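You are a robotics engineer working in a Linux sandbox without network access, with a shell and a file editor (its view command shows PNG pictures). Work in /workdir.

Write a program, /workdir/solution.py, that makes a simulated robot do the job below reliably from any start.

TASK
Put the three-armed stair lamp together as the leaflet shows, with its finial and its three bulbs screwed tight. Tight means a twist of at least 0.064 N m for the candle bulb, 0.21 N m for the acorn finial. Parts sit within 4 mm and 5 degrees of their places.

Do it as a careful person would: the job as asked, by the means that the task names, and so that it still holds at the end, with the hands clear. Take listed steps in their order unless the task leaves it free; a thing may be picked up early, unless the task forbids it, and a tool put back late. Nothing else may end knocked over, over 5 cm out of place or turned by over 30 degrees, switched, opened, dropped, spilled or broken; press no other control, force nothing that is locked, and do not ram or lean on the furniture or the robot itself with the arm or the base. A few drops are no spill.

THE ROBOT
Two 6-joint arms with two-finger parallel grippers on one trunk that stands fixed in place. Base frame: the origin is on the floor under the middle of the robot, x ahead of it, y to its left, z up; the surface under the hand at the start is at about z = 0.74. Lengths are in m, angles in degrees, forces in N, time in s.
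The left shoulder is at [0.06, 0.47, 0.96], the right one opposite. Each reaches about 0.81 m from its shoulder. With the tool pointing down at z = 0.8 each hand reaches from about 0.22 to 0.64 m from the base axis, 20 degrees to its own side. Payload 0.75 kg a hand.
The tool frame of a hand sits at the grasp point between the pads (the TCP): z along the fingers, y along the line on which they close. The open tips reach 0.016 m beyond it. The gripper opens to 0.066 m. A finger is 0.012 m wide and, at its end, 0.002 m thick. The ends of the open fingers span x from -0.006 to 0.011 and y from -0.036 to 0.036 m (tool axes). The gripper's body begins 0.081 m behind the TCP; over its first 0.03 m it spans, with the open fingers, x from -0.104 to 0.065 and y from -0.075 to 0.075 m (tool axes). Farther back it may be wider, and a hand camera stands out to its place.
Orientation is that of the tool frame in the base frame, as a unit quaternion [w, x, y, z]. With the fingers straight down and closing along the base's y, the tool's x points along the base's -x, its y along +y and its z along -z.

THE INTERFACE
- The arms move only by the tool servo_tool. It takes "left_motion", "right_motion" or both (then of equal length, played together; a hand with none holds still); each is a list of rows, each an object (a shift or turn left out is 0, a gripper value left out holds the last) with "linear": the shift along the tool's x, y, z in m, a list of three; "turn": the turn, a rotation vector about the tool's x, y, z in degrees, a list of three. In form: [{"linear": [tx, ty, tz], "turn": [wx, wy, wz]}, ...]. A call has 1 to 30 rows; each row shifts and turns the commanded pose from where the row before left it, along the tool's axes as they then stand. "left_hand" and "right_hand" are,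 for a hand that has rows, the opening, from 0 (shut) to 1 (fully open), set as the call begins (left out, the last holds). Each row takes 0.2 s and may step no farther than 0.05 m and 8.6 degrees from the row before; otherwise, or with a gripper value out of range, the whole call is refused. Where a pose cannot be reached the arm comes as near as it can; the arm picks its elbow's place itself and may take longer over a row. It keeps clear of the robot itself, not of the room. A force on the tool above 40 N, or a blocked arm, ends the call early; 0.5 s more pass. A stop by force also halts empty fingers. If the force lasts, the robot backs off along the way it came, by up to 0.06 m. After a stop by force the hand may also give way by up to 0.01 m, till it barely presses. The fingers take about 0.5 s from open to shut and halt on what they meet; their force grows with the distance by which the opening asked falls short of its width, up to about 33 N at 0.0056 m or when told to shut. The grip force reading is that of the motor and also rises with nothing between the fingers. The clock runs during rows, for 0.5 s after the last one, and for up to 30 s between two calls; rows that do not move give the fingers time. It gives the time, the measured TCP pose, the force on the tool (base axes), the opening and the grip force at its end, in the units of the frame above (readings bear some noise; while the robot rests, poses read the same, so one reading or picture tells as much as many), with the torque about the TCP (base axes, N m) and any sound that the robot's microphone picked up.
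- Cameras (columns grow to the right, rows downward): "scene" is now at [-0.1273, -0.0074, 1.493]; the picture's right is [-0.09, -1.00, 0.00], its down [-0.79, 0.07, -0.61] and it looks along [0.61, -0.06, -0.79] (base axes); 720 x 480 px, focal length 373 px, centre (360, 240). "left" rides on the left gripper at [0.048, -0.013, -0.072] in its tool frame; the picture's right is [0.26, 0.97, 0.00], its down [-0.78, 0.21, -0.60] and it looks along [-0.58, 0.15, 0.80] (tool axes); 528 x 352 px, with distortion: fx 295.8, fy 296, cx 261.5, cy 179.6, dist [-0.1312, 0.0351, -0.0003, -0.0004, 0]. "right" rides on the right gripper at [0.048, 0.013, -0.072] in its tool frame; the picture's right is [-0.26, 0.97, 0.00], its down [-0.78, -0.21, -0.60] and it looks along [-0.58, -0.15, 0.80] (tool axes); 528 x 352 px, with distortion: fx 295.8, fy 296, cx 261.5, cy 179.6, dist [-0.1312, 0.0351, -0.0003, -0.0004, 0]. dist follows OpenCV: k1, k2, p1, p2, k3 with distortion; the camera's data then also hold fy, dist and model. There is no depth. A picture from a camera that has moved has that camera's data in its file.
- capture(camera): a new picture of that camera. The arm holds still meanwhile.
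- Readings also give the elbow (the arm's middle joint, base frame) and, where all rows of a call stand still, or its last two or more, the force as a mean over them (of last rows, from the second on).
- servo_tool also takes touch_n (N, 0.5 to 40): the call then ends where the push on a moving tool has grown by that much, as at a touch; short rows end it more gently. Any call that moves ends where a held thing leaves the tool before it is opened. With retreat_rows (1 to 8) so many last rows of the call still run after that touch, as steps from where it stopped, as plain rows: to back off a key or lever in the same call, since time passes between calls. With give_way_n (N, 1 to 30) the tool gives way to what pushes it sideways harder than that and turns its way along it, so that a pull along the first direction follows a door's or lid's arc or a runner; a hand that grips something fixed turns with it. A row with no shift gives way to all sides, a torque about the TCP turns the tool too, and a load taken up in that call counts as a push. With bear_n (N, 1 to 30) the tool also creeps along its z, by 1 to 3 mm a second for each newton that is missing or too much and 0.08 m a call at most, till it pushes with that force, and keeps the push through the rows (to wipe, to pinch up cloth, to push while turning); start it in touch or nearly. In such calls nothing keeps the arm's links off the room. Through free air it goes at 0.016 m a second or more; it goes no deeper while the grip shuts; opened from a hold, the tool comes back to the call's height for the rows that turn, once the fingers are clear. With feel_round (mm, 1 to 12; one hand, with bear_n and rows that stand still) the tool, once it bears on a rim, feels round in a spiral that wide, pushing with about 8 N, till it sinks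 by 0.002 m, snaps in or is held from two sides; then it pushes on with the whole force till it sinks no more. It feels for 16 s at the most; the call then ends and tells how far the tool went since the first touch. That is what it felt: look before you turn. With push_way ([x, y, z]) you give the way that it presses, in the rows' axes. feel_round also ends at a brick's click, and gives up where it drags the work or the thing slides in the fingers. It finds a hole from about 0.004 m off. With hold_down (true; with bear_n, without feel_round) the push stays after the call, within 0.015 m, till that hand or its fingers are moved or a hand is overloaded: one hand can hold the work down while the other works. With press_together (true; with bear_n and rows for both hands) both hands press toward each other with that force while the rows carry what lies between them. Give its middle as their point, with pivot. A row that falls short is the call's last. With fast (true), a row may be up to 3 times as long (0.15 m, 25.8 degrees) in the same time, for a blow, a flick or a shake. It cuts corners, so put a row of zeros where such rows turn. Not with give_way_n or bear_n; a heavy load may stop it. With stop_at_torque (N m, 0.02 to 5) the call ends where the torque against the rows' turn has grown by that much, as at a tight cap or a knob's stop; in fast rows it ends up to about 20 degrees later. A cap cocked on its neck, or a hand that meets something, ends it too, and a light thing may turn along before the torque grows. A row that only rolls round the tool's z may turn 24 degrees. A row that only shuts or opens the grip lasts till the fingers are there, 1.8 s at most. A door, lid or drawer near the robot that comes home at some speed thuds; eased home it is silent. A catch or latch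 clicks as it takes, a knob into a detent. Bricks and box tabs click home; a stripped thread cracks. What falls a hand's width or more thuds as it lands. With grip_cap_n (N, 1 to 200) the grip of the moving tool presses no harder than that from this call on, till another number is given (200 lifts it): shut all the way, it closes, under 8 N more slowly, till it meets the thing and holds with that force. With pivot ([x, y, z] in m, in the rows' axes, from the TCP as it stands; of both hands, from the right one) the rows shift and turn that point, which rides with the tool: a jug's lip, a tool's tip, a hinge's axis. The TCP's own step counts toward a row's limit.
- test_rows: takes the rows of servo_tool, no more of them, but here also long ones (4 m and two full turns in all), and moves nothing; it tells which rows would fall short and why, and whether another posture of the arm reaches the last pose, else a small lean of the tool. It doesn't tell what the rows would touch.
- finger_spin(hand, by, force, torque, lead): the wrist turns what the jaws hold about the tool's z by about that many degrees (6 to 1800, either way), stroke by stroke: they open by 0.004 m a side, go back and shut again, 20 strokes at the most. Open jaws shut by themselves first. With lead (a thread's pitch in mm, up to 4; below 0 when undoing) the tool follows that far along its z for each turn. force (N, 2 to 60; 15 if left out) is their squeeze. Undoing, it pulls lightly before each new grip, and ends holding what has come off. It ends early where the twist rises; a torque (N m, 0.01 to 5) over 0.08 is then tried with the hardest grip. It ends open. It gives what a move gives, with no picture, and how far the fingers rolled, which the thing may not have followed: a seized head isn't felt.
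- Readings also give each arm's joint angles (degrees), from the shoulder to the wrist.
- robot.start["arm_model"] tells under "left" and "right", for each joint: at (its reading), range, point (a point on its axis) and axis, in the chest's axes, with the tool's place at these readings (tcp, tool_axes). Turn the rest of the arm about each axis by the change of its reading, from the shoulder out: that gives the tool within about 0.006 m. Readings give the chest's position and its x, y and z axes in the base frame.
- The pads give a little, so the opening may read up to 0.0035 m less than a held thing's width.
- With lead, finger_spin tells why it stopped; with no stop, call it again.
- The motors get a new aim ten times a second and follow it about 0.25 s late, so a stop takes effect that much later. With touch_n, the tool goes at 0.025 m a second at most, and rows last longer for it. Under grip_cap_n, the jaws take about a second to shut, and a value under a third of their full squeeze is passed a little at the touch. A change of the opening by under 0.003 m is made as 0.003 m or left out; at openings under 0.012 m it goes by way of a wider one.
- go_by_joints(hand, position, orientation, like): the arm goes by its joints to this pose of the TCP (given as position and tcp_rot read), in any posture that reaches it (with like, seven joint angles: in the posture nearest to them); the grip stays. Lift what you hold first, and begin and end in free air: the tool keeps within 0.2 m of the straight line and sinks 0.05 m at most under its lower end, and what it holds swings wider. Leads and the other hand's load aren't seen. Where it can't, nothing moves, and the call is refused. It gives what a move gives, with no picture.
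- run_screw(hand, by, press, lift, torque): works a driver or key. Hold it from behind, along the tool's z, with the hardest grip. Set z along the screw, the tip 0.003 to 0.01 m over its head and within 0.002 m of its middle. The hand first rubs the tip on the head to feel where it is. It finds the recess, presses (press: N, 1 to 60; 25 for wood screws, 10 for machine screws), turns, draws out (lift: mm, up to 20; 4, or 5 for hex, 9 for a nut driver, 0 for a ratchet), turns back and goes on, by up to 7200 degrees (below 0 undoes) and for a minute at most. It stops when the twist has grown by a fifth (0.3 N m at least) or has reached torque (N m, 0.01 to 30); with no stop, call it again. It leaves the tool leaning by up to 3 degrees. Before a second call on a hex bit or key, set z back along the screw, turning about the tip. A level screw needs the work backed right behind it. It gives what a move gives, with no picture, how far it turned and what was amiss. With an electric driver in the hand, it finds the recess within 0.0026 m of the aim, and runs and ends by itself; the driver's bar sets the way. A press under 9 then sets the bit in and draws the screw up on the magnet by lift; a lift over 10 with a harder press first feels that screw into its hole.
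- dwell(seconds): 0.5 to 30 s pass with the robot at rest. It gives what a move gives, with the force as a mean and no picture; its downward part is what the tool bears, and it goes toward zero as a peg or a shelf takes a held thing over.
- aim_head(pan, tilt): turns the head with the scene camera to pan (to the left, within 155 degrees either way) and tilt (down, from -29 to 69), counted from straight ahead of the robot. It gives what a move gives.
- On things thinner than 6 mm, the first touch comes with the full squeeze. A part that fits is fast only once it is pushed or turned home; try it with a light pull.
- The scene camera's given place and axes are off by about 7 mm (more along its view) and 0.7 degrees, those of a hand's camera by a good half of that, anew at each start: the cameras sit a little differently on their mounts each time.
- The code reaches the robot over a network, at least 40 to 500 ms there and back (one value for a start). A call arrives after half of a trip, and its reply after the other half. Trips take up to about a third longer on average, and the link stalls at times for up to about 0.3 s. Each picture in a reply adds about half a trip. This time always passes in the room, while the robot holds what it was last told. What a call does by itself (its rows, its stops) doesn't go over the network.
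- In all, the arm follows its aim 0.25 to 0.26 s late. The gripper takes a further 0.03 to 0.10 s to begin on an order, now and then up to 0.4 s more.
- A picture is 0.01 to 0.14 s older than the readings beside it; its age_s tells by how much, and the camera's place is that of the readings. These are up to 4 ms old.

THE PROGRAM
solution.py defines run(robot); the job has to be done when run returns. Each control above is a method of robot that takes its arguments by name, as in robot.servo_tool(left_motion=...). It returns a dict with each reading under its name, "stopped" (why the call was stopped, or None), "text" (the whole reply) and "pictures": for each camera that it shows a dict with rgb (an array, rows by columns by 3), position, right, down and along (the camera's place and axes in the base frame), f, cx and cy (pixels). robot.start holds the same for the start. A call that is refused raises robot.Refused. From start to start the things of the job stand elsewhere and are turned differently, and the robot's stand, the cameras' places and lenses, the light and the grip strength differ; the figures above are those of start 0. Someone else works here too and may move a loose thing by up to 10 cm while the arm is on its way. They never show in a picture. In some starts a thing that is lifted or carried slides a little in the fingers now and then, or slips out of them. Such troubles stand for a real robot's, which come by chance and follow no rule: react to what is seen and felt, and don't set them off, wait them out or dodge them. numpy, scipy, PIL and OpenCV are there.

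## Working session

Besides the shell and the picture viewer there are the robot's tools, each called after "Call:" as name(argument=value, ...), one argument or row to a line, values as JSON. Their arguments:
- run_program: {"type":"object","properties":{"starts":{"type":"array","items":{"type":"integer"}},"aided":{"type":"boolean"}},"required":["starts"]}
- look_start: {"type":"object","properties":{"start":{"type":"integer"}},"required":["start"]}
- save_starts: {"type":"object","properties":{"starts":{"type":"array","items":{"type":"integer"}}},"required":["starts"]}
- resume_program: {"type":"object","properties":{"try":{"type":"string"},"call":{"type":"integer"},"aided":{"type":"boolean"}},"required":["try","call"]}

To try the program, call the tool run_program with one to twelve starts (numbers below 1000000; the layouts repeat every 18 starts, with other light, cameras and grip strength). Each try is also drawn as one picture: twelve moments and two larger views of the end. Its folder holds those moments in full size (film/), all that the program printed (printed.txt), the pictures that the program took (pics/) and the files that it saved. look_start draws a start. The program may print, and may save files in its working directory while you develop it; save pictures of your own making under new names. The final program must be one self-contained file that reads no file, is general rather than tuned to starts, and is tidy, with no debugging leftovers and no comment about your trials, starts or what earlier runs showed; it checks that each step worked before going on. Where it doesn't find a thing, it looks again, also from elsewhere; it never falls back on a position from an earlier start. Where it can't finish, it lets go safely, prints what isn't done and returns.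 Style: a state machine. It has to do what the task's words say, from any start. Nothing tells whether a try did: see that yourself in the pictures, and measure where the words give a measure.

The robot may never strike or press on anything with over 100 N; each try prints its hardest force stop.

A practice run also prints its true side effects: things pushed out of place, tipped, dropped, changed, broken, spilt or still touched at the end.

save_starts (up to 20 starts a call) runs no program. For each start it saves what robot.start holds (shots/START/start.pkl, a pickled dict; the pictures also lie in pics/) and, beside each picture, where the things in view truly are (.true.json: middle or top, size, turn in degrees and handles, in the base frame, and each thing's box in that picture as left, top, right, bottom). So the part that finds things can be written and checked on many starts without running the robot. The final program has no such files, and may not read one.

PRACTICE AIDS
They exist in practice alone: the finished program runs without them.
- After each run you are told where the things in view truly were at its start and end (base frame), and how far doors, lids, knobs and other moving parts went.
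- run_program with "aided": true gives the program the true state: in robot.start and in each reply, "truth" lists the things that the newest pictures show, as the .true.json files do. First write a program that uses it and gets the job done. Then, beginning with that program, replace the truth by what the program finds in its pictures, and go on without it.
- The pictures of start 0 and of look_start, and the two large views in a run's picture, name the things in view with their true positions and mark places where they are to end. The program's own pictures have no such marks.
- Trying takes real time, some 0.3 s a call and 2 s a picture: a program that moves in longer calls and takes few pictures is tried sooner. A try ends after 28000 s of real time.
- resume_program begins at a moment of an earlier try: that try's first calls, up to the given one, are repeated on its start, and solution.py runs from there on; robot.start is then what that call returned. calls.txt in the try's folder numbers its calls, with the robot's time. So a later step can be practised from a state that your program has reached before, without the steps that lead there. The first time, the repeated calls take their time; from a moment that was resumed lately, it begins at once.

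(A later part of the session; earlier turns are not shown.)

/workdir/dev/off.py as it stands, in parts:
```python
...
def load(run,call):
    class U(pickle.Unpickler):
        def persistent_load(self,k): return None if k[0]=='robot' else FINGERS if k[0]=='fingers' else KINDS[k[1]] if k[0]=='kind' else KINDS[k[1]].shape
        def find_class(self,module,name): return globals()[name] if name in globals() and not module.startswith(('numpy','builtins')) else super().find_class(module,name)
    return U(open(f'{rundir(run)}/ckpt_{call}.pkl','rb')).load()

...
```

View /workdir/tmp/a.png

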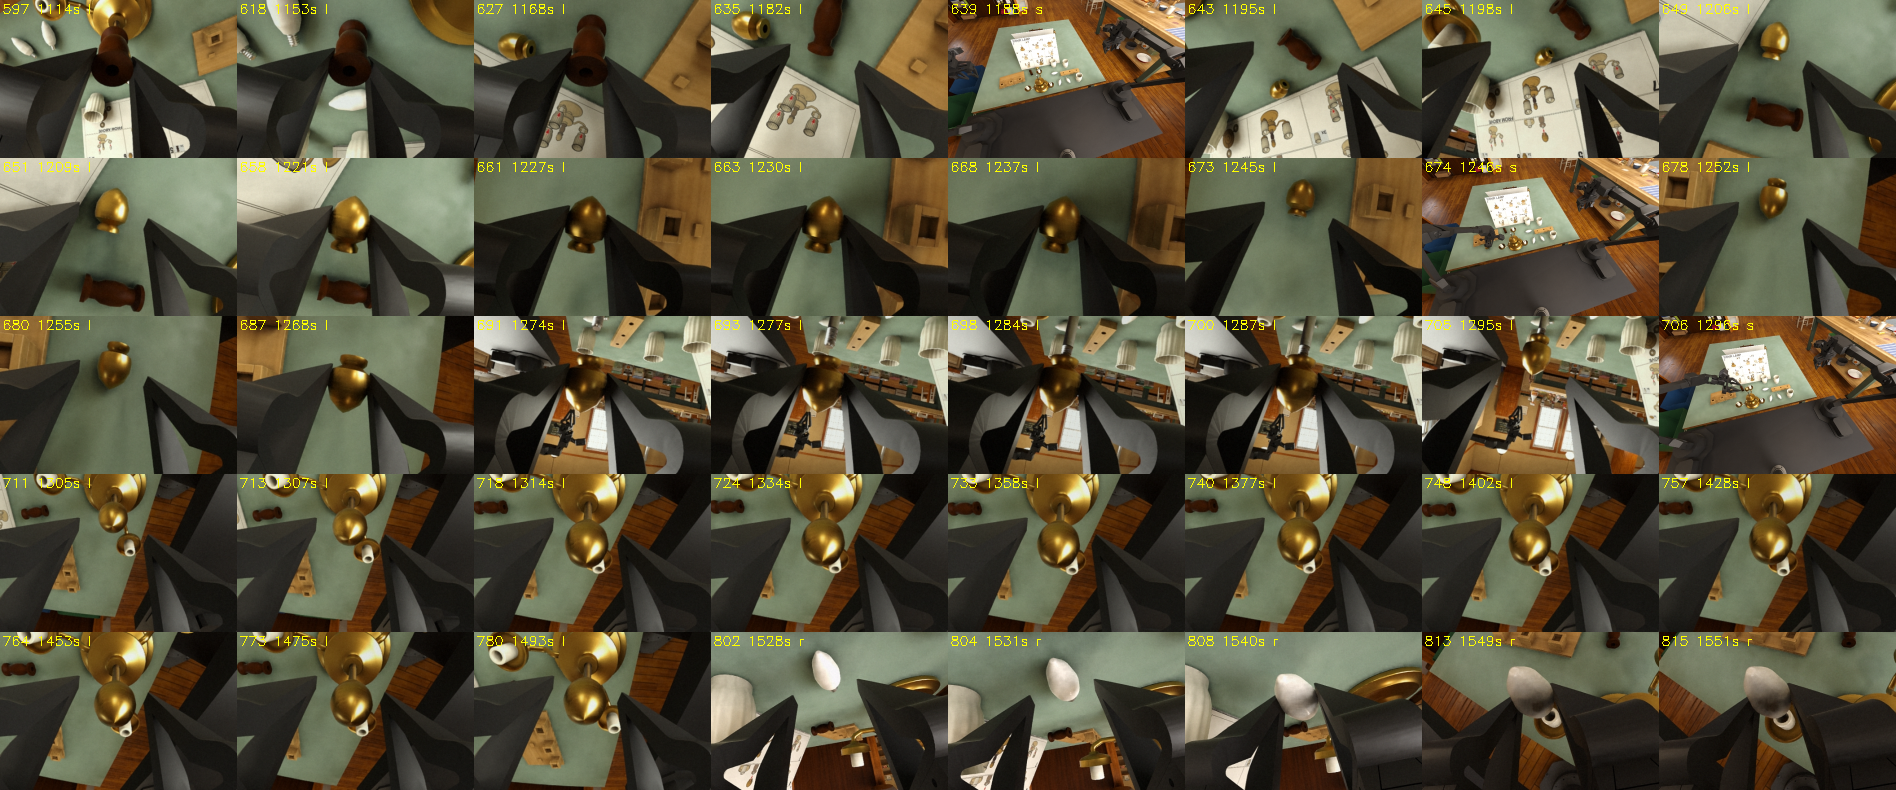

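```bash
cd /workdir; cat > tmp/t.py <<'EOF'
import glob,os,json,cv2,numpy as np
d='runs/039_start211'
caps=[int(w[0]) for w in map(str.split,open(d+'/calls.txt')) if w[3]=='capture']
files=[f for f in sorted(glob.glob(d+'/pics/*.png'),key=lambda f:int(os.path.basename(f).split('_')[0])) if not os.path.basename(f).startswith('000')]
F=dict(zip(caps,files)); ims=[]
for c in (487,489,494,504,508,514,518,526,535,541,545,548,550,554,579,586):
    j=json.load(open(F[c].replace('.png','.json')))
    print(c,np.round(j['position'],3),'elev %.0f az %.0f'%(-np.degrees(np.arcsin(j['along'][2])),np.degrees(np.arctan2(j['along'][1],j['along'][0]))))
    im=cv2.imread(F[c])[:240,130:400].copy(); cv2.putText(im,str(c),(2,13),0,0.5,(0,255,255),1); ims.append(im)
cv2.imwrite('tmp/a.png',np.vstack([np.hstack(ims[:8]),np.hstack(ims[8:])]))
EOF
rm -f tmp/a.png; python3 tmp/t.py; sed -n 1,305p src/e_view.py
```

```text
487 [ 0.404 -0.181  1.071] elev 53 az 30
489 [ 0.491 -0.132  0.937] elev 36 az 75
494 [ 0.505 -0.04   0.881] elev 55 az 99
504 [0.543 0.045 0.894] elev 63 az -152
508 [0.48  0.22  0.978] elev 37 az -79
514 [ 0.452 -0.12   0.922] elev 38 az 31
518 [ 0.514 -0.017  0.886] elev 75 az 111
526 [ 0.408 -0.121  0.933] elev 38 az 53
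535 [0.534 0.208 0.98 ] elev 38 az -101
541 [ 0.434 -0.066  0.858] elev 29 az 44
545 [ 0.464 -0.15   0.935] elev 36 az 75
548 [ 0.422 -0.074  0.844] elev 22 az 38
550 [ 0.431 -0.062  0.828] elev 24 az 37
554 [ 0.435 -0.045  0.843] elev 27 az 35
579 [0.376 0.057 1.056] elev 81 az 175
586 [0.281 0.059 1.102] elev 53 az 11


# ---------------------------------------------------------------- pictures

# Colours against that of the table: material, share, then mean and spread of log(r/g), log(b/g) and log(g).
PALETTE = [(GREEN, 3.0, (0, 0, -0.1), (0.04, 0.06, 0.4)),
           (BRASS, 1.0, (0.42, -0.85, -0.3), (0.15, 0.35, 0.6)),
           (BRASS, 0.1, (0.15, -0.3, 0.4), (0.08, 0.2, 0.15)),
           (WOOD, 0.5, (0.42, -0.35, -0.2), (0.08, 0.12, 0.4)),
           (WHITE, 1.0, (0.12, 0.1, 0.25), (0.05, 0.08, 0.3)),
           (BROWN, 0.6, (0.78, -0.55, -1.5), (0.17, 0.4, 0.45)),
           (BLACK, 1.0, (0.1, 0.15, -1.3), (0.07, 0.1, 0.45))]


def table_colour(rgb):
    """Median colour of the green table top, or None where too little of it shows."""
    v = cv2.blur(rgb, (5, 5))[::4, ::4].reshape(-1, 3) + 1.0
    a, b = np.log(v[:, 0] / v[:, 1]), np.log(v[:, 2] / v[:, 1])
    green = (v[:, 1] > 60) & (v[:, 1] < 235) & (a < 0.01) & (a > -0.4) & (b < 0.05) & (b > -0.4) & (a + b < -0.14)
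    return np.median(v[green], 0) if green.mean() > 0.02 else None


def material_shares(colour):
    """For each pixel and material, how well the colour speaks for it, from 0 to 1."""
    r, g, b = cv2.split(colour + np.float32(0.03))
    features = np.log(r / g), np.log(b / g), np.log(g)
    share = np.zeros(g.shape + (7,), np.float32)
    for material, weight, mean, spread in PALETTE:
        miss = sum(((f - m) / s) ** 2 for f, m, s in zip(features, mean, spread))
        share[..., material] += weight / float(np.prod(spread)) * np.exp(-0.5 * miss)
    share /= share.sum(2, keepdims=True) + 1e-3
    share[..., STEEL] = 1 - share[..., GREEN] - 0.5 * share[..., BRASS]
    share[..., [BRASS, WOOD]] += 0.4 * share[..., [WOOD, BRASS]]
    share[..., BRASS] += 0.4 * share[..., BROWN]
    return share


class View:
    """One picture with its camera: lens, pose T in the base frame, and what each pixel is made of."""

    def __init__(self, picture, T, table):
        self.rgb = np.ascontiguousarray(picture['rgb'])
        self.height, self.width = self.rgb.shape[:2]
        self.focal = np.array([picture['f'], picture.get('fy', picture['f'])])
        self.middle = np.array([picture['cx'], picture['cy']]) - 0.5
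        self.dist = np.array(picture.get('dist', np.zeros(5)), float)
        self.T = T
        colour = cv2.GaussianBlur(self.rgb.astype(np.float32), (0, 0), 0.7) / np.float32(table)
        r, g, b = cv2.split(colour)
        self.signal = cv2.merge([(r + g + b) / 3, 2.0 * (r - g), 1.2 * (g - b)])
        self.share = material_shares(colour)
        self.robot_depth = np.full((self.height, self.width), 9, np.float32)

    def project(self, points):
        """Pixels of points given in the camera's frame."""
        xy = points[..., :2] / np.maximum(points[..., 2:], 0.005)
        k1, k2, p1, p2, _ = self.dist
        x, y = xy[..., 0], xy[..., 1]
        r2 = np.minimum(x * x + y * y, 2.5)
        bend = 1 + r2 * (k1 + k2 * r2)
        return self.middle + self.focal * np.stack([x * bend + 2 * p1 * x * y + p2 * (r2 + 2 * x * x),
                                                    y * bend + 2 * p2 * x * y + p1 * (r2 + 2 * y * y)], -1)

    def pixels(self, points):
        return self.project(apply(inv(self.T), points))

    def rays(self, pixels):
        """Directions in the base frame through these pixels."""
        seen = (np.asarray(pixels, float) - self.middle) / self.focal
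        xy = seen
        for _ in range(6):
            r2 = np.sum(xy * xy, -1, keepdims=True)
            xy = seen / (1 + r2 * (self.dist[0] + self.dist[1] * r2))
        return unit(np.concatenate([xy, np.ones_like(xy[..., :1])], -1) @ self.T[:3, :3].T)

    def on_level(self, pixels, z):
        """Where the rays through these pixels meet the level plane at height z."""
        rays = self.rays(pixels)
        return self.T[:3, 3] + rays * ((z - self.T[2, 3]) / np.minimum(rays[..., 2:], -1e-3))

    def covered_by(self, points, grow):
        """The pixels of a convex piece given by its corners in the base frame, and its least depth."""
        points = apply(inv(self.T), points)
        points = points[points[:, 2] > 0.004]
        covered = np.zeros((self.height, self.width), np.uint8)
        if len(points) >= 3:
            outline = cv2.convexHull(np.clip(np.rint(self.project(points)), -9999, 9999).astype(np.int32))
            cv2.fillConvexPoly(covered, outline, 1)
            cv2.polylines(covered, [outline], True, 1, 1 + 2 * grow)
        return covered > 0, np.float32(points[:, 2].min(initial=9))

    def hide_behind(self, points, grow):
        """Notes a convex piece of the robot."""
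        covered, depth = self.covered_by(points, grow)
        np.minimum(self.robot_depth, depth, out=self.robot_depth, where=covered)

    def cells(self, pixels):
        return (np.clip(np.rint(pixels[..., 1]), 0, self.height - 1).astype(int),
                np.clip(np.rint(pixels[..., 0]), 0, self.width - 1).astype(int))

    def clear(self, pixels, depth=8.0, margin=2):
        """Whether points at these pixels and depths lie in the picture and not behind the robot."""
        inside = np.all((pixels >= margin) & (pixels < (self.width - margin, self.height - margin)), -1)
        return inside & (self.robot_depth[self.cells(pixels)] > depth)

    def share_at(self, pixels, material):
        return self.share[(*self.cells(pixels), material)]


# ---------------------------------------------------------------- fitting shapes to pictures

class Contour:
    """The edges of a shape that a view should show, and where the picture has them."""

    def __init__(self, view, shape, T, others=(), spacing=3.0):
        self.view, self.shape = view, shape
        local = inv(view.T) @ T
        eye = inv(local)[:3, 3]
        a = np.sum(shape.face_a * (eye - shape.point), 1)
        b = np.sum(shape.face_b * (eye - shape.point), 1)
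        rim = (a * b < 0) & shape.convex
        index = np.flatnonzero(rim | (shape.sharp & (a > 0) & (b > 0)))
        points = apply(local, shape.point[index])
        pixels = view.project(points)
        keep = view.clear(pixels, points[:, 2], 3) & (points[:, 2] > 0.02)
        index, pixels = index[keep], pixels[keep]
        outward = unit(shape.face_a[index] + shape.face_b[index])
        lifted = shape.point[index] + 0.3 * MM * outward
        keep = ~shape.blocks(lifted, eye)
        for other, place in others:
            into = inv(place) @ T
            keep[keep] = ~other.blocks(apply(into, lifted[keep]), apply(into, eye), 2.5 * MM)
        spacing = np.clip(0.2 * view.focal[0] * shape.radius / norm(eye - shape.centre), 1.5, spacing)
        cells = (pixels[keep] // spacing).astype(int) @ [1, 1000]
        chosen = np.flatnonzero(keep)[np.unique(cells, return_index=True)[1]]
        self.index = index[chosen]
        self.point, self.rim, self.material = shape.point[self.index], rim[self.index], shape.material[self.index]
        self.depth = apply(local, self.point)[:, 2]
        pixels = pixels[chosen]
        run = unit(view.project(apply(local, self.point + 0.1 * MM * shape.tangent[self.index])) - pixels)
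        out = view.project(apply(local, self.point + 0.1 * MM * outward[chosen])) - pixels
        self.normal = run[:, ::-1] * [1, -1]
        self.normal *= np.where(np.sum(self.normal * out, 1) < 0, -1, 1)[:, None]
        self.found = pixels
        self.weight = np.zeros(len(pixels))

    def __len__(self):
        return len(self.point)

    def search(self, T, reach):
        """Looks across each edge, up to reach pixels either way, for the likeliest change of colour."""
        view = self.view
        pixels = view.pixels(apply(T, self.point))
        offsets = np.arange(-int(np.ceil(reach)) - 2, int(np.ceil(reach)) + 3)
        line = pixels[:, None] + offsets[:, None] * self.normal[:, None]
        signal = cv2.remap(view.signal, line.astype(np.float32), None, cv2.INTER_LINEAR, None, cv2.BORDER_REPLICATE)
        change = np.linalg.norm(signal[:, 2:] - signal[:, :-2], axis=2)
        before, here, after = change[:, :-2], change[:, 1:-1], change[:, 2:]
        peak = (here >= before) & (here > after)
        at = offsets[2:-2] + 0.5 * (after - before) / np.maximum(2 * here - before - after, 1e-6) * peak
        contrast = here / (0.25 + signal[:, 2:-2, 0])
        own = view.share_at(line, self.material[:, None])
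        inner, outer = np.maximum(own[:, :-4], own[:, 1:-3]), own[:, 4:]
        likely = np.where(self.rim[:, None], (0.15 + 0.85 * inner) * (1 - 0.5 * outer),
                          0.1 + 0.5 * np.minimum(inner, outer))
        quality = peak * likely * contrast ** 2 / (contrast ** 2 + 0.1 ** 2)
        quality *= view.clear(line[:, 2:-2], self.depth[:, None])
        best = np.argmax(quality * np.exp(-0.5 * (at / (0.7 * reach)) ** 2), 1)
        rows = np.arange(len(self))
        self.found = pixels + (at[rows, best] * peak[rows, best])[:, None] * self.normal
        self.weight = quality[rows, best]

    def misses(self, T):
        return np.sum((self.view.pixels(apply(T, self.point)) - self.found) * self.normal, 1)

    def flow(self, T):
        """How each edge's pixel moves as the shape takes a small step in its own frame: (n, 2, 6)."""
        here = self.view.pixels(apply(T, self.point))
        by_shift = np.stack([self.view.pixels(apply(T, self.point + 1e-5 * e)) - here for e in np.eye(3)], 2) / 1e-5
        return np.concatenate([np.cross(self.point[:, None], by_shift), by_shift], 2)

    def slopes(self, T):
        return np.einsum('ni,nik->nk', self.normal, self.flow(T))

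    def doubt(self, T, spread):
        """How many pixels the edges may be off, for a pose of this covariance."""
        slopes = self.slopes(T)
        return float(np.sqrt(np.percentile(np.sum(slopes @ spread * slopes, 1), 85)))

    def support(self, T):
        """Share of the expected edges that the picture bears out, from 0 to 1."""
        allowed = np.hypot(1.2, self.shape.roughness * self.view.focal[0] / np.median(self.depth))
        self.search(T, min(2 * allowed, 8))
        met = np.minimum(self.weight / np.where(self.rim, 0.4, 0.3), 1) * np.exp(-0.5 * (self.misses(T) / allowed) ** 2)
        worth = np.where(self.rim, 1.0, 0.4)
        return float(met @ worth / worth.sum())

    def outline_score(self, T, steps_tried, width):
        """For each small step of the pose: how much more of the shape's colour lies inside its rim than outside."""
        rim = np.flatnonzero(self.rim & (self.material != STEEL))
        rim = rim[::1 + len(rim) // 120]
        pixels = self.view.pixels(apply(T, self.point[rim])) + np.einsum('nik,sk->sni', self.flow(T)[rim], steps_tried)
        inside, outside = (self.view.share_at(pixels + way * self.normal[rim], self.material[rim])
                           for way in (-width, width))
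        return np.sum((inside * (1 - 0.7 * outside)) * self.view.clear(pixels, self.depth[rim]), 1) / max(len(rim), 1)


class Fit:
    """The pose near a guess at which a shape's edges best meet those of a picture.

    The guess has the covariance spread, in the shape's frame. The picture alone says: rows @ step = values.
    """

    LEAST_EDGES = 12

    def __init__(self, view, shape, guess, spread, others, is_round=False, begin=None):
        self.view, self.shape, self.guess, self.is_round = view, shape, guess, is_round
        self.step = np.zeros(6) if begin is None else begin
        self.support, self.edges, self.surprise, self.propped = 0.0, 0, 0.0, False
        firmness = np.linalg.inv(spread + 1e-12 * np.eye(6))
        reach = None
        for _ in range(3):
            self.contour = Contour(view, shape, self.T, others)
            if len(self.contour) < self.LEAST_EDGES:
                return
            reach = reach or np.clip(2.5 * self.contour.doubt(self.T, spread), 3, 8)
            before = view.pixels(apply(self.T, self.contour.point))
            for _ in range(3):
                self.contour.search(self.T, reach)
                for _ in range(2):
                    H, g = self.normal_equations(max(0.7, reach / 4))
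                    self.step = self.step - np.linalg.solve(H + firmness, g + firmness @ self.step)
                reach = max(2.5, 0.7 * reach)
            if np.abs(view.pixels(apply(self.T, self.contour.point)) - before).max() < 1.5:
                break
        self.support, self.edges = self.contour.support(self.T), len(self.contour)
        self.surprise = float(self.step @ firmness @ self.step)
        H, g = self.normal_equations(0.7)
        strength, axes = np.linalg.eigh(H)
        useful = strength > 1.0
        self.rows = np.sqrt(strength[useful])[:, None] * axes.T[useful]
        self.values = self.rows @ self.step - axes.T[useful] @ g / np.sqrt(strength[useful])

    @property
    def T(self):
        return self.guess @ twist(self.step)

    def normal_equations(self, scale):
        misses, slopes = self.contour.misses(self.T), self.contour.slopes(self.T)
        if self.is_round:
            slopes[:, 2] = 0
        weight = self.contour.weight / (1 + (misses / scale) ** 2) / scale ** 2
        return slopes.T @ (slopes * weight[:, None]), slopes.T @ (weight * misses)

    def noise(self):
        """Covariance of the values: pixel noise, and the part of the error that no number of edges takes away."""
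        seen = apply(self.T, self.contour.point)
        middle = seen.mean(0)
        size = np.sqrt(2 * np.mean(np.sum((seen - middle) ** 2, 1)))
        distance = norm(middle - self.view.T[:3, 3])
        blur = self.shape.roughness + 0.25 * distance / self.view.focal[0]
        frame = along(middle - self.view.T[:3, 3], middle)
        spread = self.rows @ adjoint(inv(self.T) @ frame) * (blur * np.array([1.5 / size, 1.5 / size, 0.7 / size,
                                                                              1, 1, distance / size]))
        return np.eye(len(self.rows)) + spread @ spread.T


def pocket_turn(view, T):
    """By what angle the pockets of a foot at pose T seem turned, and how far that outdoes all other angles."""
    across, outward = np.linspace(-7, 7, 6), np.linspace(14, 27.5, 6)
    border = ([(12.7, y, 1, 0) for y in across] + [(x, 8 * way, 0, -way) for x in outward for way in (1, -1)]
              + [(x, 4.8 * way, 0, -way) for x in (30.5, 33, 35.5) for way in (1, -1)])
    x, y, dx, dy = np.transpose(border)
    turns = np.arange(-60, 60) * DEG
    frames = T @ rz(turns)[:, None] @ np.array(SLOTS)
    sides = [view.pixels(apply(frames, np.c_[x + k * dx, y + k * dy, HUB_TOP + 0 * x] * MM)) for k in (1.5, -1.5)]
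    inside, outside = (view.signal[(*view.cells(pixels), 0)] for pixels in sides)
    darker = (outside - inside) / (outside + inside + 0.1)
    seen = view.clear(sides[0], norm(T[:3, 3] - view.T[:3, 3]))
    score = np.sum(seen * np.minimum(np.maximum(darker, -0.4 * darker), 0.2), (1, 2)) / (seen.sum((1, 2)) + 20)
    best = np.argmax(score)
    return turns[best], score[best] - score[np.abs(wrap(3 * (turns - turns[best]))) > 36 * DEG].max()


def best_fit(view, shape, guess, spread, others, is_round, rng):
    """A Fit that, where the guess is vague, first tries many poses by colour."""
    contour = Contour(view, shape, guess, others)
    if len(contour) < Fit.LEAST_EDGES:
        return None
    doubt = contour.doubt(guess, spread)
    beginnings = [np.zeros(6)]
    if doubt > 2.5:
        root = np.linalg.cholesky(spread + 1e-12 * np.eye(6))
        flow = contour.flow(guess)[::1 + len(contour) // 20]
        draws = 1.2 * rng.standard_normal((int(min(4000, 100 * doubt)), 6))
        score = contour.outline_score(guess, draws @ root.T, np.clip(doubt / 3, 2, 4)) - 0.004 * np.sum(draws ** 2, 1)
        for _ in range(3):
            best = draws[np.argmax(score)]
            score[np.linalg.norm(flow @ root @ (draws - best).T, axis=1).mean(0) < 5] = -1
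            for size in (min(0.5, 4 / doubt), min(0.3, 2 / doubt)):
                near = np.vstack([best, best + size * rng.standard_normal((200, 6))])
                best = near[np.argmax(contour.outline_score(guess, near @ root.T, 2) - 0.004 * np.sum(near ** 2, 1))]
            beginnings.append(root @ best)
    fits = [Fit(view, shape, guess, spread, others, is_round, begin) for begin in beginnings]
    return max(fits, key=lambda fit: fit.support * min(1, fit.edges / len(contour) + 0.2) - 0.004 * fit.surprise)
```

```bash
cd /workdir && wc -l src/*.py && df -h . | tail -1
```

```text
   170 src/a_math.py
    64 src/b_arm.py
   237 src/c_solid.py
   179 src/d_parts.py
   305 src/e_view.py
   171 src/f_belief.py
   280 src/g_hand.py
   348 src/h_world.py
   148 src/i_find.py
   342 src/j_plan.py
   572 src/k_carry.py
   311 src/l_job.py
  3127 total
/dev/vda        252G   34G   48G  41% /
```

```bash
cd /workdir && cat src/l_job.py
```

```text
# ---------------------------------------------------------------- the job

class Assembly:
    """The job as a state machine: each state is a method that gives the next state, or None at the end."""

    STEPS = ('arm', 'cover', 'column', 'finial', 'bulb', 'shade')
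    HEAD_AIMS = ((0, 50), (15, 55), (-15, 55))
    MOST_SETBACKS, MOST_STATES = 40, 700

    def __init__(self, robot):
        self.world = World(robot)
        self.foot = self.world.all('foot')[0]
        self.parts = [thing for thing in self.world.things if thing.kind.is_part]
        self.thing = self.move = self.grasp = self.setting = self.targets = None
        self.site, self.reluctance, self.sweep_points = None, 4.0, []
        self.setbacks = self.surveys = 0
        self.reviewed = False

    def run(self, state):
        for _ in range(self.MOST_STATES):
            try:
                say('STATE', state.__name__)
                state = state()
            except (Trouble, ValueError) as trouble:  # a fit or a plan that has no solution is a setback as well
                say('TROUBLE', trouble)
                print(f'Setback: {trouble}.')
                self.setbacks += 1
                state = self.recover if self.setbacks < self.MOST_SETBACKS + 8 else None
            if state is None:
                break
        self.finish()

    # -- what is done

    @staticmethod
    def is_set(thing):
        """Whether a part stands in the lamp well enough to be fastened, or to be left as it is."""
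        if not thing.in_lamp:
            return False
        seat, kind = thing.seat, thing.kind
        error, slant = seat.error(thing), lean(inv(seat.T) @ thing.T)
        if kind.torque:
            on_thread = thing.turns > 0.5 or (error[2] < kind.thread + 3 * MM and slant < 20 * DEG)
            return on_thread and not thing.spins_idly
        if kind.name == 'arm':
            return error[2] < seat.depth - 2 * MM and norm(error[:2]) < 7 * MM and slant < 8 * DEG
        return error[2] < 3.5 * MM and norm(error[:2]) < 4 * MM and slant < 5 * DEG

    def goals(self, thing):
        """The free places in the lamp for a part; those far from it come first, while the way there is open."""
        places = [place for place in free_places(self.world, thing) if place.in_lamp]
        apart = [norm(place.T[:2, 3] - thing.T[:2, 3]) for place in places]
        for place, distance in zip(places, apart):
            place.cost = 15 * (max(apart) - distance) * (thing.kind.name != 'arm')
        return places

    def stopovers(self, thing, rests=None):
        return stopovers(self.world, thing, rests)

    # -- states that look

    def get_ready(self):
        for hand in self.world.hands:
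            hand.jump(PARKED)
        self.survey()
        return self.calibrate

    def calibrate(self):
        """Lets each hand's camera see its own fingers and the table, which shows how the arm's readings err."""
        world = self.world
        for hand in world.hands:
            hand.set_opening(FULL_OPENING)
            for x, y, yaw, pitch in ((0.3, 0.3, -0.5, 0), (0.36, 0.16, -0.9, 0.2)):
                world.travel(hand, hand.postures(shift(x, y * hand.side, 1.0) @ tool_facing(yaw * hand.side, pitch))[0])
                world.find_fingers(hand, world.picture(hand))
                world.look(hand)
            world.park(hand)
        return self.choose_job

    def survey(self):
        """Looks from the head, with the arms out of the way, for all that is missing or may have moved."""
        world = self.world
        for hand in world.hands:
            hand.has_bumped = False
            world.park(hand)
        pan, tilt = self.HEAD_AIMS[self.surveys % len(self.HEAD_AIMS)]
        world.call('aim_head', pan=pan, tilt=tilt)
        view = world.look()
        if world.table_sides is None:
            world.find_table(view)
        self.surveys += 1
        search = Search(world, view)
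        for thing in world.things:
            if not thing.known:
                search.find(thing, 0.45)
        lost = [thing for thing in self.parts if not thing.known]
        if not lost:
            return self.choose_job
        points = [np.array([x, y, TABLE_Z]) for x in (0.3, 0.46, 0.62) for y in np.arange(-0.5, 0.51, 0.2)]
        self.sweep_points = sorted(points, key=lambda point: norm(point - lost[0].middle))
        self.sweep_points[:0] = [(*thing.middle[:2], TABLE_Z) for thing in lost if thing.middle[2] > 0.5]
        return self.sweep

    def sweep(self):
        """Looks over the table with the hands' cameras, a stretch at a time, for the parts that are still missing."""
        lost = [thing for thing in self.parts if not thing.known]
        if not lost:
            return self.choose_job
        if not self.sweep_points:
            self.world.mirages = []
            self.setbacks += 8
            raise Trouble(f'the {lost[0].kind.name} is nowhere to be seen')
        point = np.array(self.sweep_points.pop(0))
        hand = self.world.go_and_see(point)
        if hand:
            search = Search(self.world, self.world.look(hand))
            for thing in lost:
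                search.find(thing, 0.55, point, 0.2)
        return self.sweep

    def inspect(self):
        """Makes sure from close by that a thing is there, and how it lies."""
        world, thing = self.world, self.thing
        where = thing.middle
        for attempt in range(2):
            hand = world.go_and_see(where, [thing], vary=attempt + thing.troubles)
            if hand is None:
                break
            thing.known = thing.seat is not None or not thing.kind.is_part
            view = world.look(hand, [thing])
            if thing.in_lamp and not view.outcome.get(thing) and self.foot.misses >= 2:
                self.thing = self.foot
                return self.inspect
            thing.known = bool(view.outcome.get(thing)) or Search(world, view, [thing]).has_sunk(thing)
            if thing.known or any(Search(world, view).find(thing, 0.55, where, radius) for radius in (0.08, 0.2)):
                thing.checked = norm(thing.middle - where) < 0.05
                find_seat(world, thing)
                return self.choose_job
        thing.known, thing.checked, thing.seat = False, False, None
        world.mirages.append((thing.kind.name, where))
        return self.survey

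    # -- states that decide

    def choose_job(self):
        world = self.world
        if self.setbacks >= self.MOST_SETBACKS:
            return None
        if not all(thing.known for thing in self.parts) or any(hand.has_bumped for hand in world.hands):
            return self.survey
        doubtful = [thing for thing in world.known() if thing.doubtful]
        if doubtful:
            self.thing = min(doubtful, key=lambda thing: min(norm(thing.middle - h.T[:3, 3]) for h in world.hands))
            return self.inspect
        world.reserved, world.to_come = [], []
        if not any(thing.in_lamp for thing in self.parts):
            site = self.site = Site(world, self.reluctance, self.site)
            say('site', site.place.T[:2, 3] / MM, 'cost', site.cost, site.reached, [t.kind.name for t in site.in_the_way])
            world.reserved, world.to_come = site.room, site.lamp
            if site.in_the_way:
                return self.pick(site.in_the_way, self.stopovers)
            if not site.reached:
                return self.pick([self.foot], lambda foot: [site.place])
            world.to_come = []
        for name in self.STEPS:
            undone = [thing for thing in world.all(name) if not (thing.done and thing.in_lamp)]
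            for self.thing in filter(self.is_set, undone):
                return self.fasten
            if undone:
                return self.pick(undone, self.goals)
        return None if self.reviewed else self.review

    def plan(self, things, goals_of):
        """Chooses the easiest of these things and the first move toward its goals; tells whether there is one."""
        plans = [(*first_move(self.world, thing, goals_of(thing)), thing) for thing in things]
        cost, self.move, self.thing = min(plans, key=lambda plan: plan[0] + 3 * plan[2].troubles)
        return np.isfinite(cost)

    def pick(self, things, goals_of):
        for self.world.cramped in (False, True):
            if self.plan(things, goals_of):
                return self.take
        return self.make_room

    def make_room(self):
        """Has a part moved that is in a thing's way; failing that, the thing is to be raked."""
        thing, (spot, in_the_way) = self.thing, blockers(self.world, self.thing)
        self.world.reserved = self.world.reserved + [(self.world.free_room, shift(*spot, TABLE_Z))]
        if in_the_way and self.plan(in_the_way, self.stopovers):
            return self.take
        self.thing = thing
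        return self.rake

    def review(self):
        """Has the outer parts of the finished lamp looked at once more."""
        self.reviewed = True
        for thing in self.world.all('shade') + self.world.all('finial'):
            thing.checked, thing.done = False, thing.kind.torque > 0
        return self.choose_job

    # -- states that act

    def take(self):
        self.grasp = Grasp(self.world, self.thing, self.move.source, self.move.grasp)
        self.grasp.approach()
        self.grasp.close()
        self.targets = [self.move.target.place]
        if self.thing is self.foot:
            return self.slide_foot
        self.grasp.lift()
        return self.set_down

    def rake(self):
        world, thing = self.world, self.thing
        thing.checked = False
        if thing is self.foot or thing.seat:
            raise Trouble(f'there is no way to move the {thing.kind.name}')
        thing.troubles += 1
        Rake(world, thing).push()
        return self.choose_job

    def slide_foot(self):
        self.reluctance *= 1.1
        self.grasp.drag(self.targets[0])
        self.reluctance *= 1.8
        self.grasp.release()
        return self.choose_job

    def set_down(self):
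        self.setting = Setting(self.grasp, self.targets)
        self.setting.arrive()
        self.setting.enter()
        self.setting.lower()
        return self.let_go

    def let_go(self):
        thing, place = self.thing, self.setting.place
        self.grasp.release(place.parent)
        thing.troubles += 0.5 * (not place.in_lamp)
        if place.in_lamp and not self.is_set(thing):
            thing.checked = False
            thing.loosen(2, 3, thing.level_frame)
            raise Trouble(f'the {thing.kind.name} does not seem to sit in its place')
        self.world.look()
        return self.choose_job

    def fasten(self):
        """Pushes an arm home or screws a part tight; the other parts only rest in their seats."""
        kind = self.thing.kind
        if kind.torque or kind.name == 'arm':
            self.grasp = (Screwing if kind.torque else Pushing)(self.world, self.thing)
            self.grasp.approach()
            self.grasp.fasten()
        if kind.name in ('cover', 'column'):
            self.thing.take_seat(shift(z=self.thing.seat.error(self.thing)[2]))
        if kind.name == 'finial':
            for thing in self.parts:
                if thing.kind.name in ('arm', 'cover', 'column'):
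                    thing.take_seat()
        self.thing.done = True
        return self.choose_job

    # -- states that mend

    def recover(self):
        """Gets the hands into free air; a thing that is still held is put down where it can be taken anew."""
        self.world.call('dwell', seconds=0.5)
        if self.thing:
            self.thing.troubles += 1
        grasp = self.grasp
        if grasp and grasp.hand.load:
            if grasp.holds() and grasp.thing is not self.foot:
                return self.put_aside
            grasp.give_up()
        if grasp and not grasp.over:
            grasp.withdraw()
        return self.choose_job

    def put_aside(self):
        """Tries the intended place once more, then a stopover, then any way of laying the thing on the table."""
        grasp, thing = self.grasp, self.grasp.thing
        grasp.rescues += 1
        if grasp.rescues > 5:
            grasp.abandon()
            return self.choose_job
        grasp.rise()
        if grasp.rescues > 3:
            self.targets = self.stopovers(thing, [resting(thing.shape, -thing.local[2, :3])] + thing.kind.rests)
        elif grasp.rescues > 1:
            self.targets = self.stopovers(thing) + [grasp.source]
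        elif grasp.hand.has_bumped and not self.targets[0].in_lamp:
            self.targets = [grasp.source]
        return self.set_down

    def finish(self):
        """Leaves nothing in the hands, takes them away, and tells what is not done."""
        for hand in self.world.hands:
            for step in (self.grasp.abandon if hand.load else None, lambda: self.world.park(hand)):
                try:
                    step and step()
                except Trouble as trouble:
                    print(f'Setback: {trouble}.')
        undone = [thing.kind.name for thing in self.parts if thing is not self.foot and not thing.done]
        print('Not done: ' + ', '.join(undone) + '.' if undone else 'The lamp is together.')


def run(robot):
    job = Assembly(robot)
    job.run(job.get_ready)
```

```bash
cd /workdir && cat src/i_find.py
```

```text
# ---------------------------------------------------------------- finding things

class Search:
    """Finds things in one view by trying their rests all over the table."""

    def __init__(self, world, view, but=()):
        self.world, self.view = world, view
        self.evidence = view.share - np.float32(0.45)
        self.evidence[..., WHITE] *= np.clip((view.signal[..., 0] - 0.45) / 0.3, 0.1, 1)  # a shade is dark inside
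        self.evidence[(view.robot_depth < 9) | ~world.table_in(view)] = 0
        self.evidence[[0, -1]] = self.evidence[:, [0, -1]] = 0
        for thing in world.known(but):
            self.explain(thing)

    def explain(self, thing):
        """What a known thing covers speaks for no other; only holders and the leaflet leave room before them."""
        kind = thing.kind
        covered = np.any([self.view.covered_by(apply(thing.T, piece), 4 if kind.name == 'leaflet' else 1)[0]
                          for piece in kind.shape.pieces], 0)
        if kind.material == WOOD:
            self.evidence[covered, BRASS] -= 0.6 * np.maximum(self.evidence[covered, WOOD], 0)
        self.evidence[covered, slice(None) if kind.is_part else kind.material] = -0.05

    def colour_score(self, kind, poses, offsets=np.zeros((1, 3))):
        """For each pose and each shift of it, how well the colours under the shape suit it."""
        points = apply(poses, kind.probes)[:, None] + offsets[:, None]
        return self.evidence[(*self.view.cells(self.view.pixels(points)), kind.probe_material)] @ kind.probe_weight

    def guesses(self, kind, centre, radius, count):
        """The poses, unlike each other, that suit the colours best."""
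        step = np.clip(kind.shape.radius / 16, 2.5 * MM, 8 * MM)
        grid = np.mgrid[0.15:0.9:step, -0.8:0.8:step, 0:1].reshape(3, -1).T
        in_reach = np.hypot(grid[:, 0] - shoulder(1)[0], np.abs(grid[:, 1]) - shoulder(1)[1]) < 0.76
        grid = grid[(np.linalg.norm(grid[:, :2] - centre[:2], axis=1) < radius) & (in_reach | (not kind.is_part))]
        promising = cv2.dilate(np.ascontiguousarray(self.evidence[..., kind.material]), np.ones((3, 3))) > 0.05
        poses, scores = [], []
        for rest in kind.rests:
            mark = apply(rest, kind.mark)
            heights = (10 * MM, 40 * MM, 70 * MM) if kind.name == 'shade' else (mark[2],)
            spots = grid[np.any([promising[self.view.cells(self.view.pixels(grid + (TABLE_Z + z) * UP))]
                                 for z in heights], 0)]
            for yaw in kind.yaws(rest) if len(spots) else ():
                T = shift(z=TABLE_Z) @ rz(yaw) @ shift(*-mark[:2]) @ rest
                score = self.colour_score(kind, T[None], spots)[0]
                for k in np.argsort(-score)[:200]:
                    poses.append(moved(T, spots[k]))
                    scores.append(score[k] + 0.1 * (len(kind.yaws(rest)) == 1))
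        if not poses:
            return []
        poses, scores, chosen = np.array(poses), np.array(scores), []
        ends = kind.shape.radius * np.vstack([np.zeros(3), np.eye(3)[2 if kind.is_round else 0:]])
        ends = apply(poses, kind.shape.centre + ends)
        while len(chosen) < count and scores.max() > 0.03:
            best = np.argmax(scores)
            chosen.append(poses[best])
            scores[np.linalg.norm(ends - ends[best], axis=2).max(1) < min(0.6 * kind.shape.radius, 0.025)] = -1
        return chosen

    def quality(self, kind, fit):
        """How well a fit is borne out by edges, by the colours inside it and by those around it; at most about 1."""
        if fit is None or fit.edges < Fit.LEAST_EDGES:
            return 0.0
        inside = self.colour_score(kind, fit.T[None])[0, 0]
        contrast = fit.contour.outline_score(fit.T, np.zeros((1, 6)), 2)[0]
        return 0.5 * fit.support + min(0.6 * inside, 3 * inside - 0.2) + 0.3 * contrast - 0.003 * fit.surprise

    def fit(self, thing, T, propped=False):
        """The quality and the fit for a thing that rests near a pose, on the table or, less surely, on a holder."""
        kind, world, into, J = thing.kind, self.world, adjoint(inv(T)), self.view.camera.jacobian()
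        error = kind.rest_error(kind.yaw_step / DEG / 2, 3, propped)
        root = into @ adjoint(shift(*apply(T, kind.shape.centre))) * error
        spread = root @ root.T + into @ J @ world.belief.P @ J.T @ into.T
        others = world.in_front_of(self.view, thing, T)
        fit = best_fit(self.view, kind.shape, T, spread, others, kind.is_round, world.rng)
        if fit:
            fit.propped = propped
        return self.quality(kind, fit) - 0.05 * propped, fit

    def on_top(self, kind, T):
        """If a pose reaches into a holder, the one nearer to the camera that lies on top of it; else None."""
        holders = [(thing.shape, thing.T) for thing in self.world.known() if thing.kind.material == WOOD]
        ray = self.view.T[:3, 3] - apply(T, kind.shape.centre)
        poses = np.array([moved(T, lift * ray / ray[2]) for lift in np.arange(0, 40, 3) * MM])
        points = apply(poses, kind.shape.skin[:250])
        first = np.argmax(self.world.gaps(points, np.zeros(points.shape[1]), holders, 5 * MM) > -3 * MM)
        return poses[first] if first and kind.is_round else None

    def best(self, thing, centre=np.zeros(2), radius=9.0, count=8):
        """The quality and the fit of the likeliest pose for a thing.

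        An arm may also lean from a pocket to the table. It gets a bonus then, for it hardly shows against the foot.
        """
        kind, world = thing.kind, self.world
        places = [place for place in free_places(world, thing) if norm(place.T[:2, 3] - centre[:2]) < radius]
        likely = [thing.T] * bool(norm(thing.T[:2, 3] - centre[:2]) < radius and thing.T[2, 3] > TABLE_Z - 5 * MM)
        mirages = [spot for name, spot in world.mirages if name == kind.name and self.view.camera is world.eye]
        guesses = self.guesses(kind, centre, radius, count)
        poses = [(T, False, 0) for T in guesses + likely + [place.T for place in places]]
        poses += [(self.on_top(kind, T), True, 0) for T in guesses]
        poses += [(place.T @ TIPPED_OUT, True, 0.25) for place in places if place.snug]
        fits = [(quality + bonus, fit) for T, propped, bonus in poses
                if T is not None and all(norm(apply(T, kind.shape.centre) - spot) > 0.025 for spot in mirages)
                for quality, fit in [self.fit(thing, T, propped)]]
        return max(fits, key=lambda pair: pair[0], default=(0.0, None))

    def revise(self, thing):
        """Adopts another way of lying for a thing if this view clearly speaks for it; tells whether it did."""
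        kept, (quality, fit) = self.fit(thing, thing.T)[0], self.best(thing, thing.middle, 0.04, 5)
        say('revise', thing.kind.name, kept, quality, fit and fit.T[:3, 2] @ thing.T[:3, 2])
        if quality < max(kept + 0.08, 0.55) or fit.T[:3, 2] @ thing.T[:3, 2] > 0.9:
            return False
        self.adopt(thing, fit)
        return True

    def has_sunk(self, thing):
        """Adopts the place in the lamp over which a part stood, if it is seen there; tells whether it did."""
        for place in free_places(self.world, thing):
            if place.in_lamp and norm(place.error(thing)[:2]) < 25 * MM and place.error(thing)[2] > -15 * MM:
                thing.seat = place
                thing.take_seat(shift(z=thing.kind.thread / 2))
                thing.loosen(0, thing.kind.thread / MM / 2 * UP, thing.T)
                return bool(self.world.measure(self.view, thing, True))
        return False

    def find(self, thing, least, centre=np.zeros(2), radius=9.0):
        """Adopts the likeliest pose for a thing, if its quality is at least so high."""
        quality, fit = self.best(thing, centre, radius)
        say('find', thing.kind.name, self.world.things.index(thing), quality, fit and fit.propped, fit and apply(fit.T, thing.shape.centre) / MM)
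        if quality > least:
            self.adopt(thing, fit)
        return thing.known

    def adopt(self, thing, fit):
        """Takes it that a thing lies as fitted; a foot keeps its turn as far as the fit leaves that open."""
        before = thing.T
        thing.put(fit.guess)
        error = thing.kind.rest_error(20, 20, fit.propped)
        thing.loosen(error[:3] / DEG, error[3:] / MM, thing.level_frame)
        thing.known, thing.checked, thing.done, thing.misses, thing.seat = True, False, False, 0, None
        self.world.learn(self.view, thing, fit)
        if thing.kind.name == 'foot':
            thing.local = min((thing.local @ T for T in SLOTS), key=lambda T: gap(T, before)[1])
            if any(cover.in_lamp for cover in self.world.all('cover')):
                thing.put(pose(before[:3, :3], thing.T[:3, 3]))
                thing.loosen(4 * UP, 3 - 2 * UP, thing.T)
        self.explain(thing)
```

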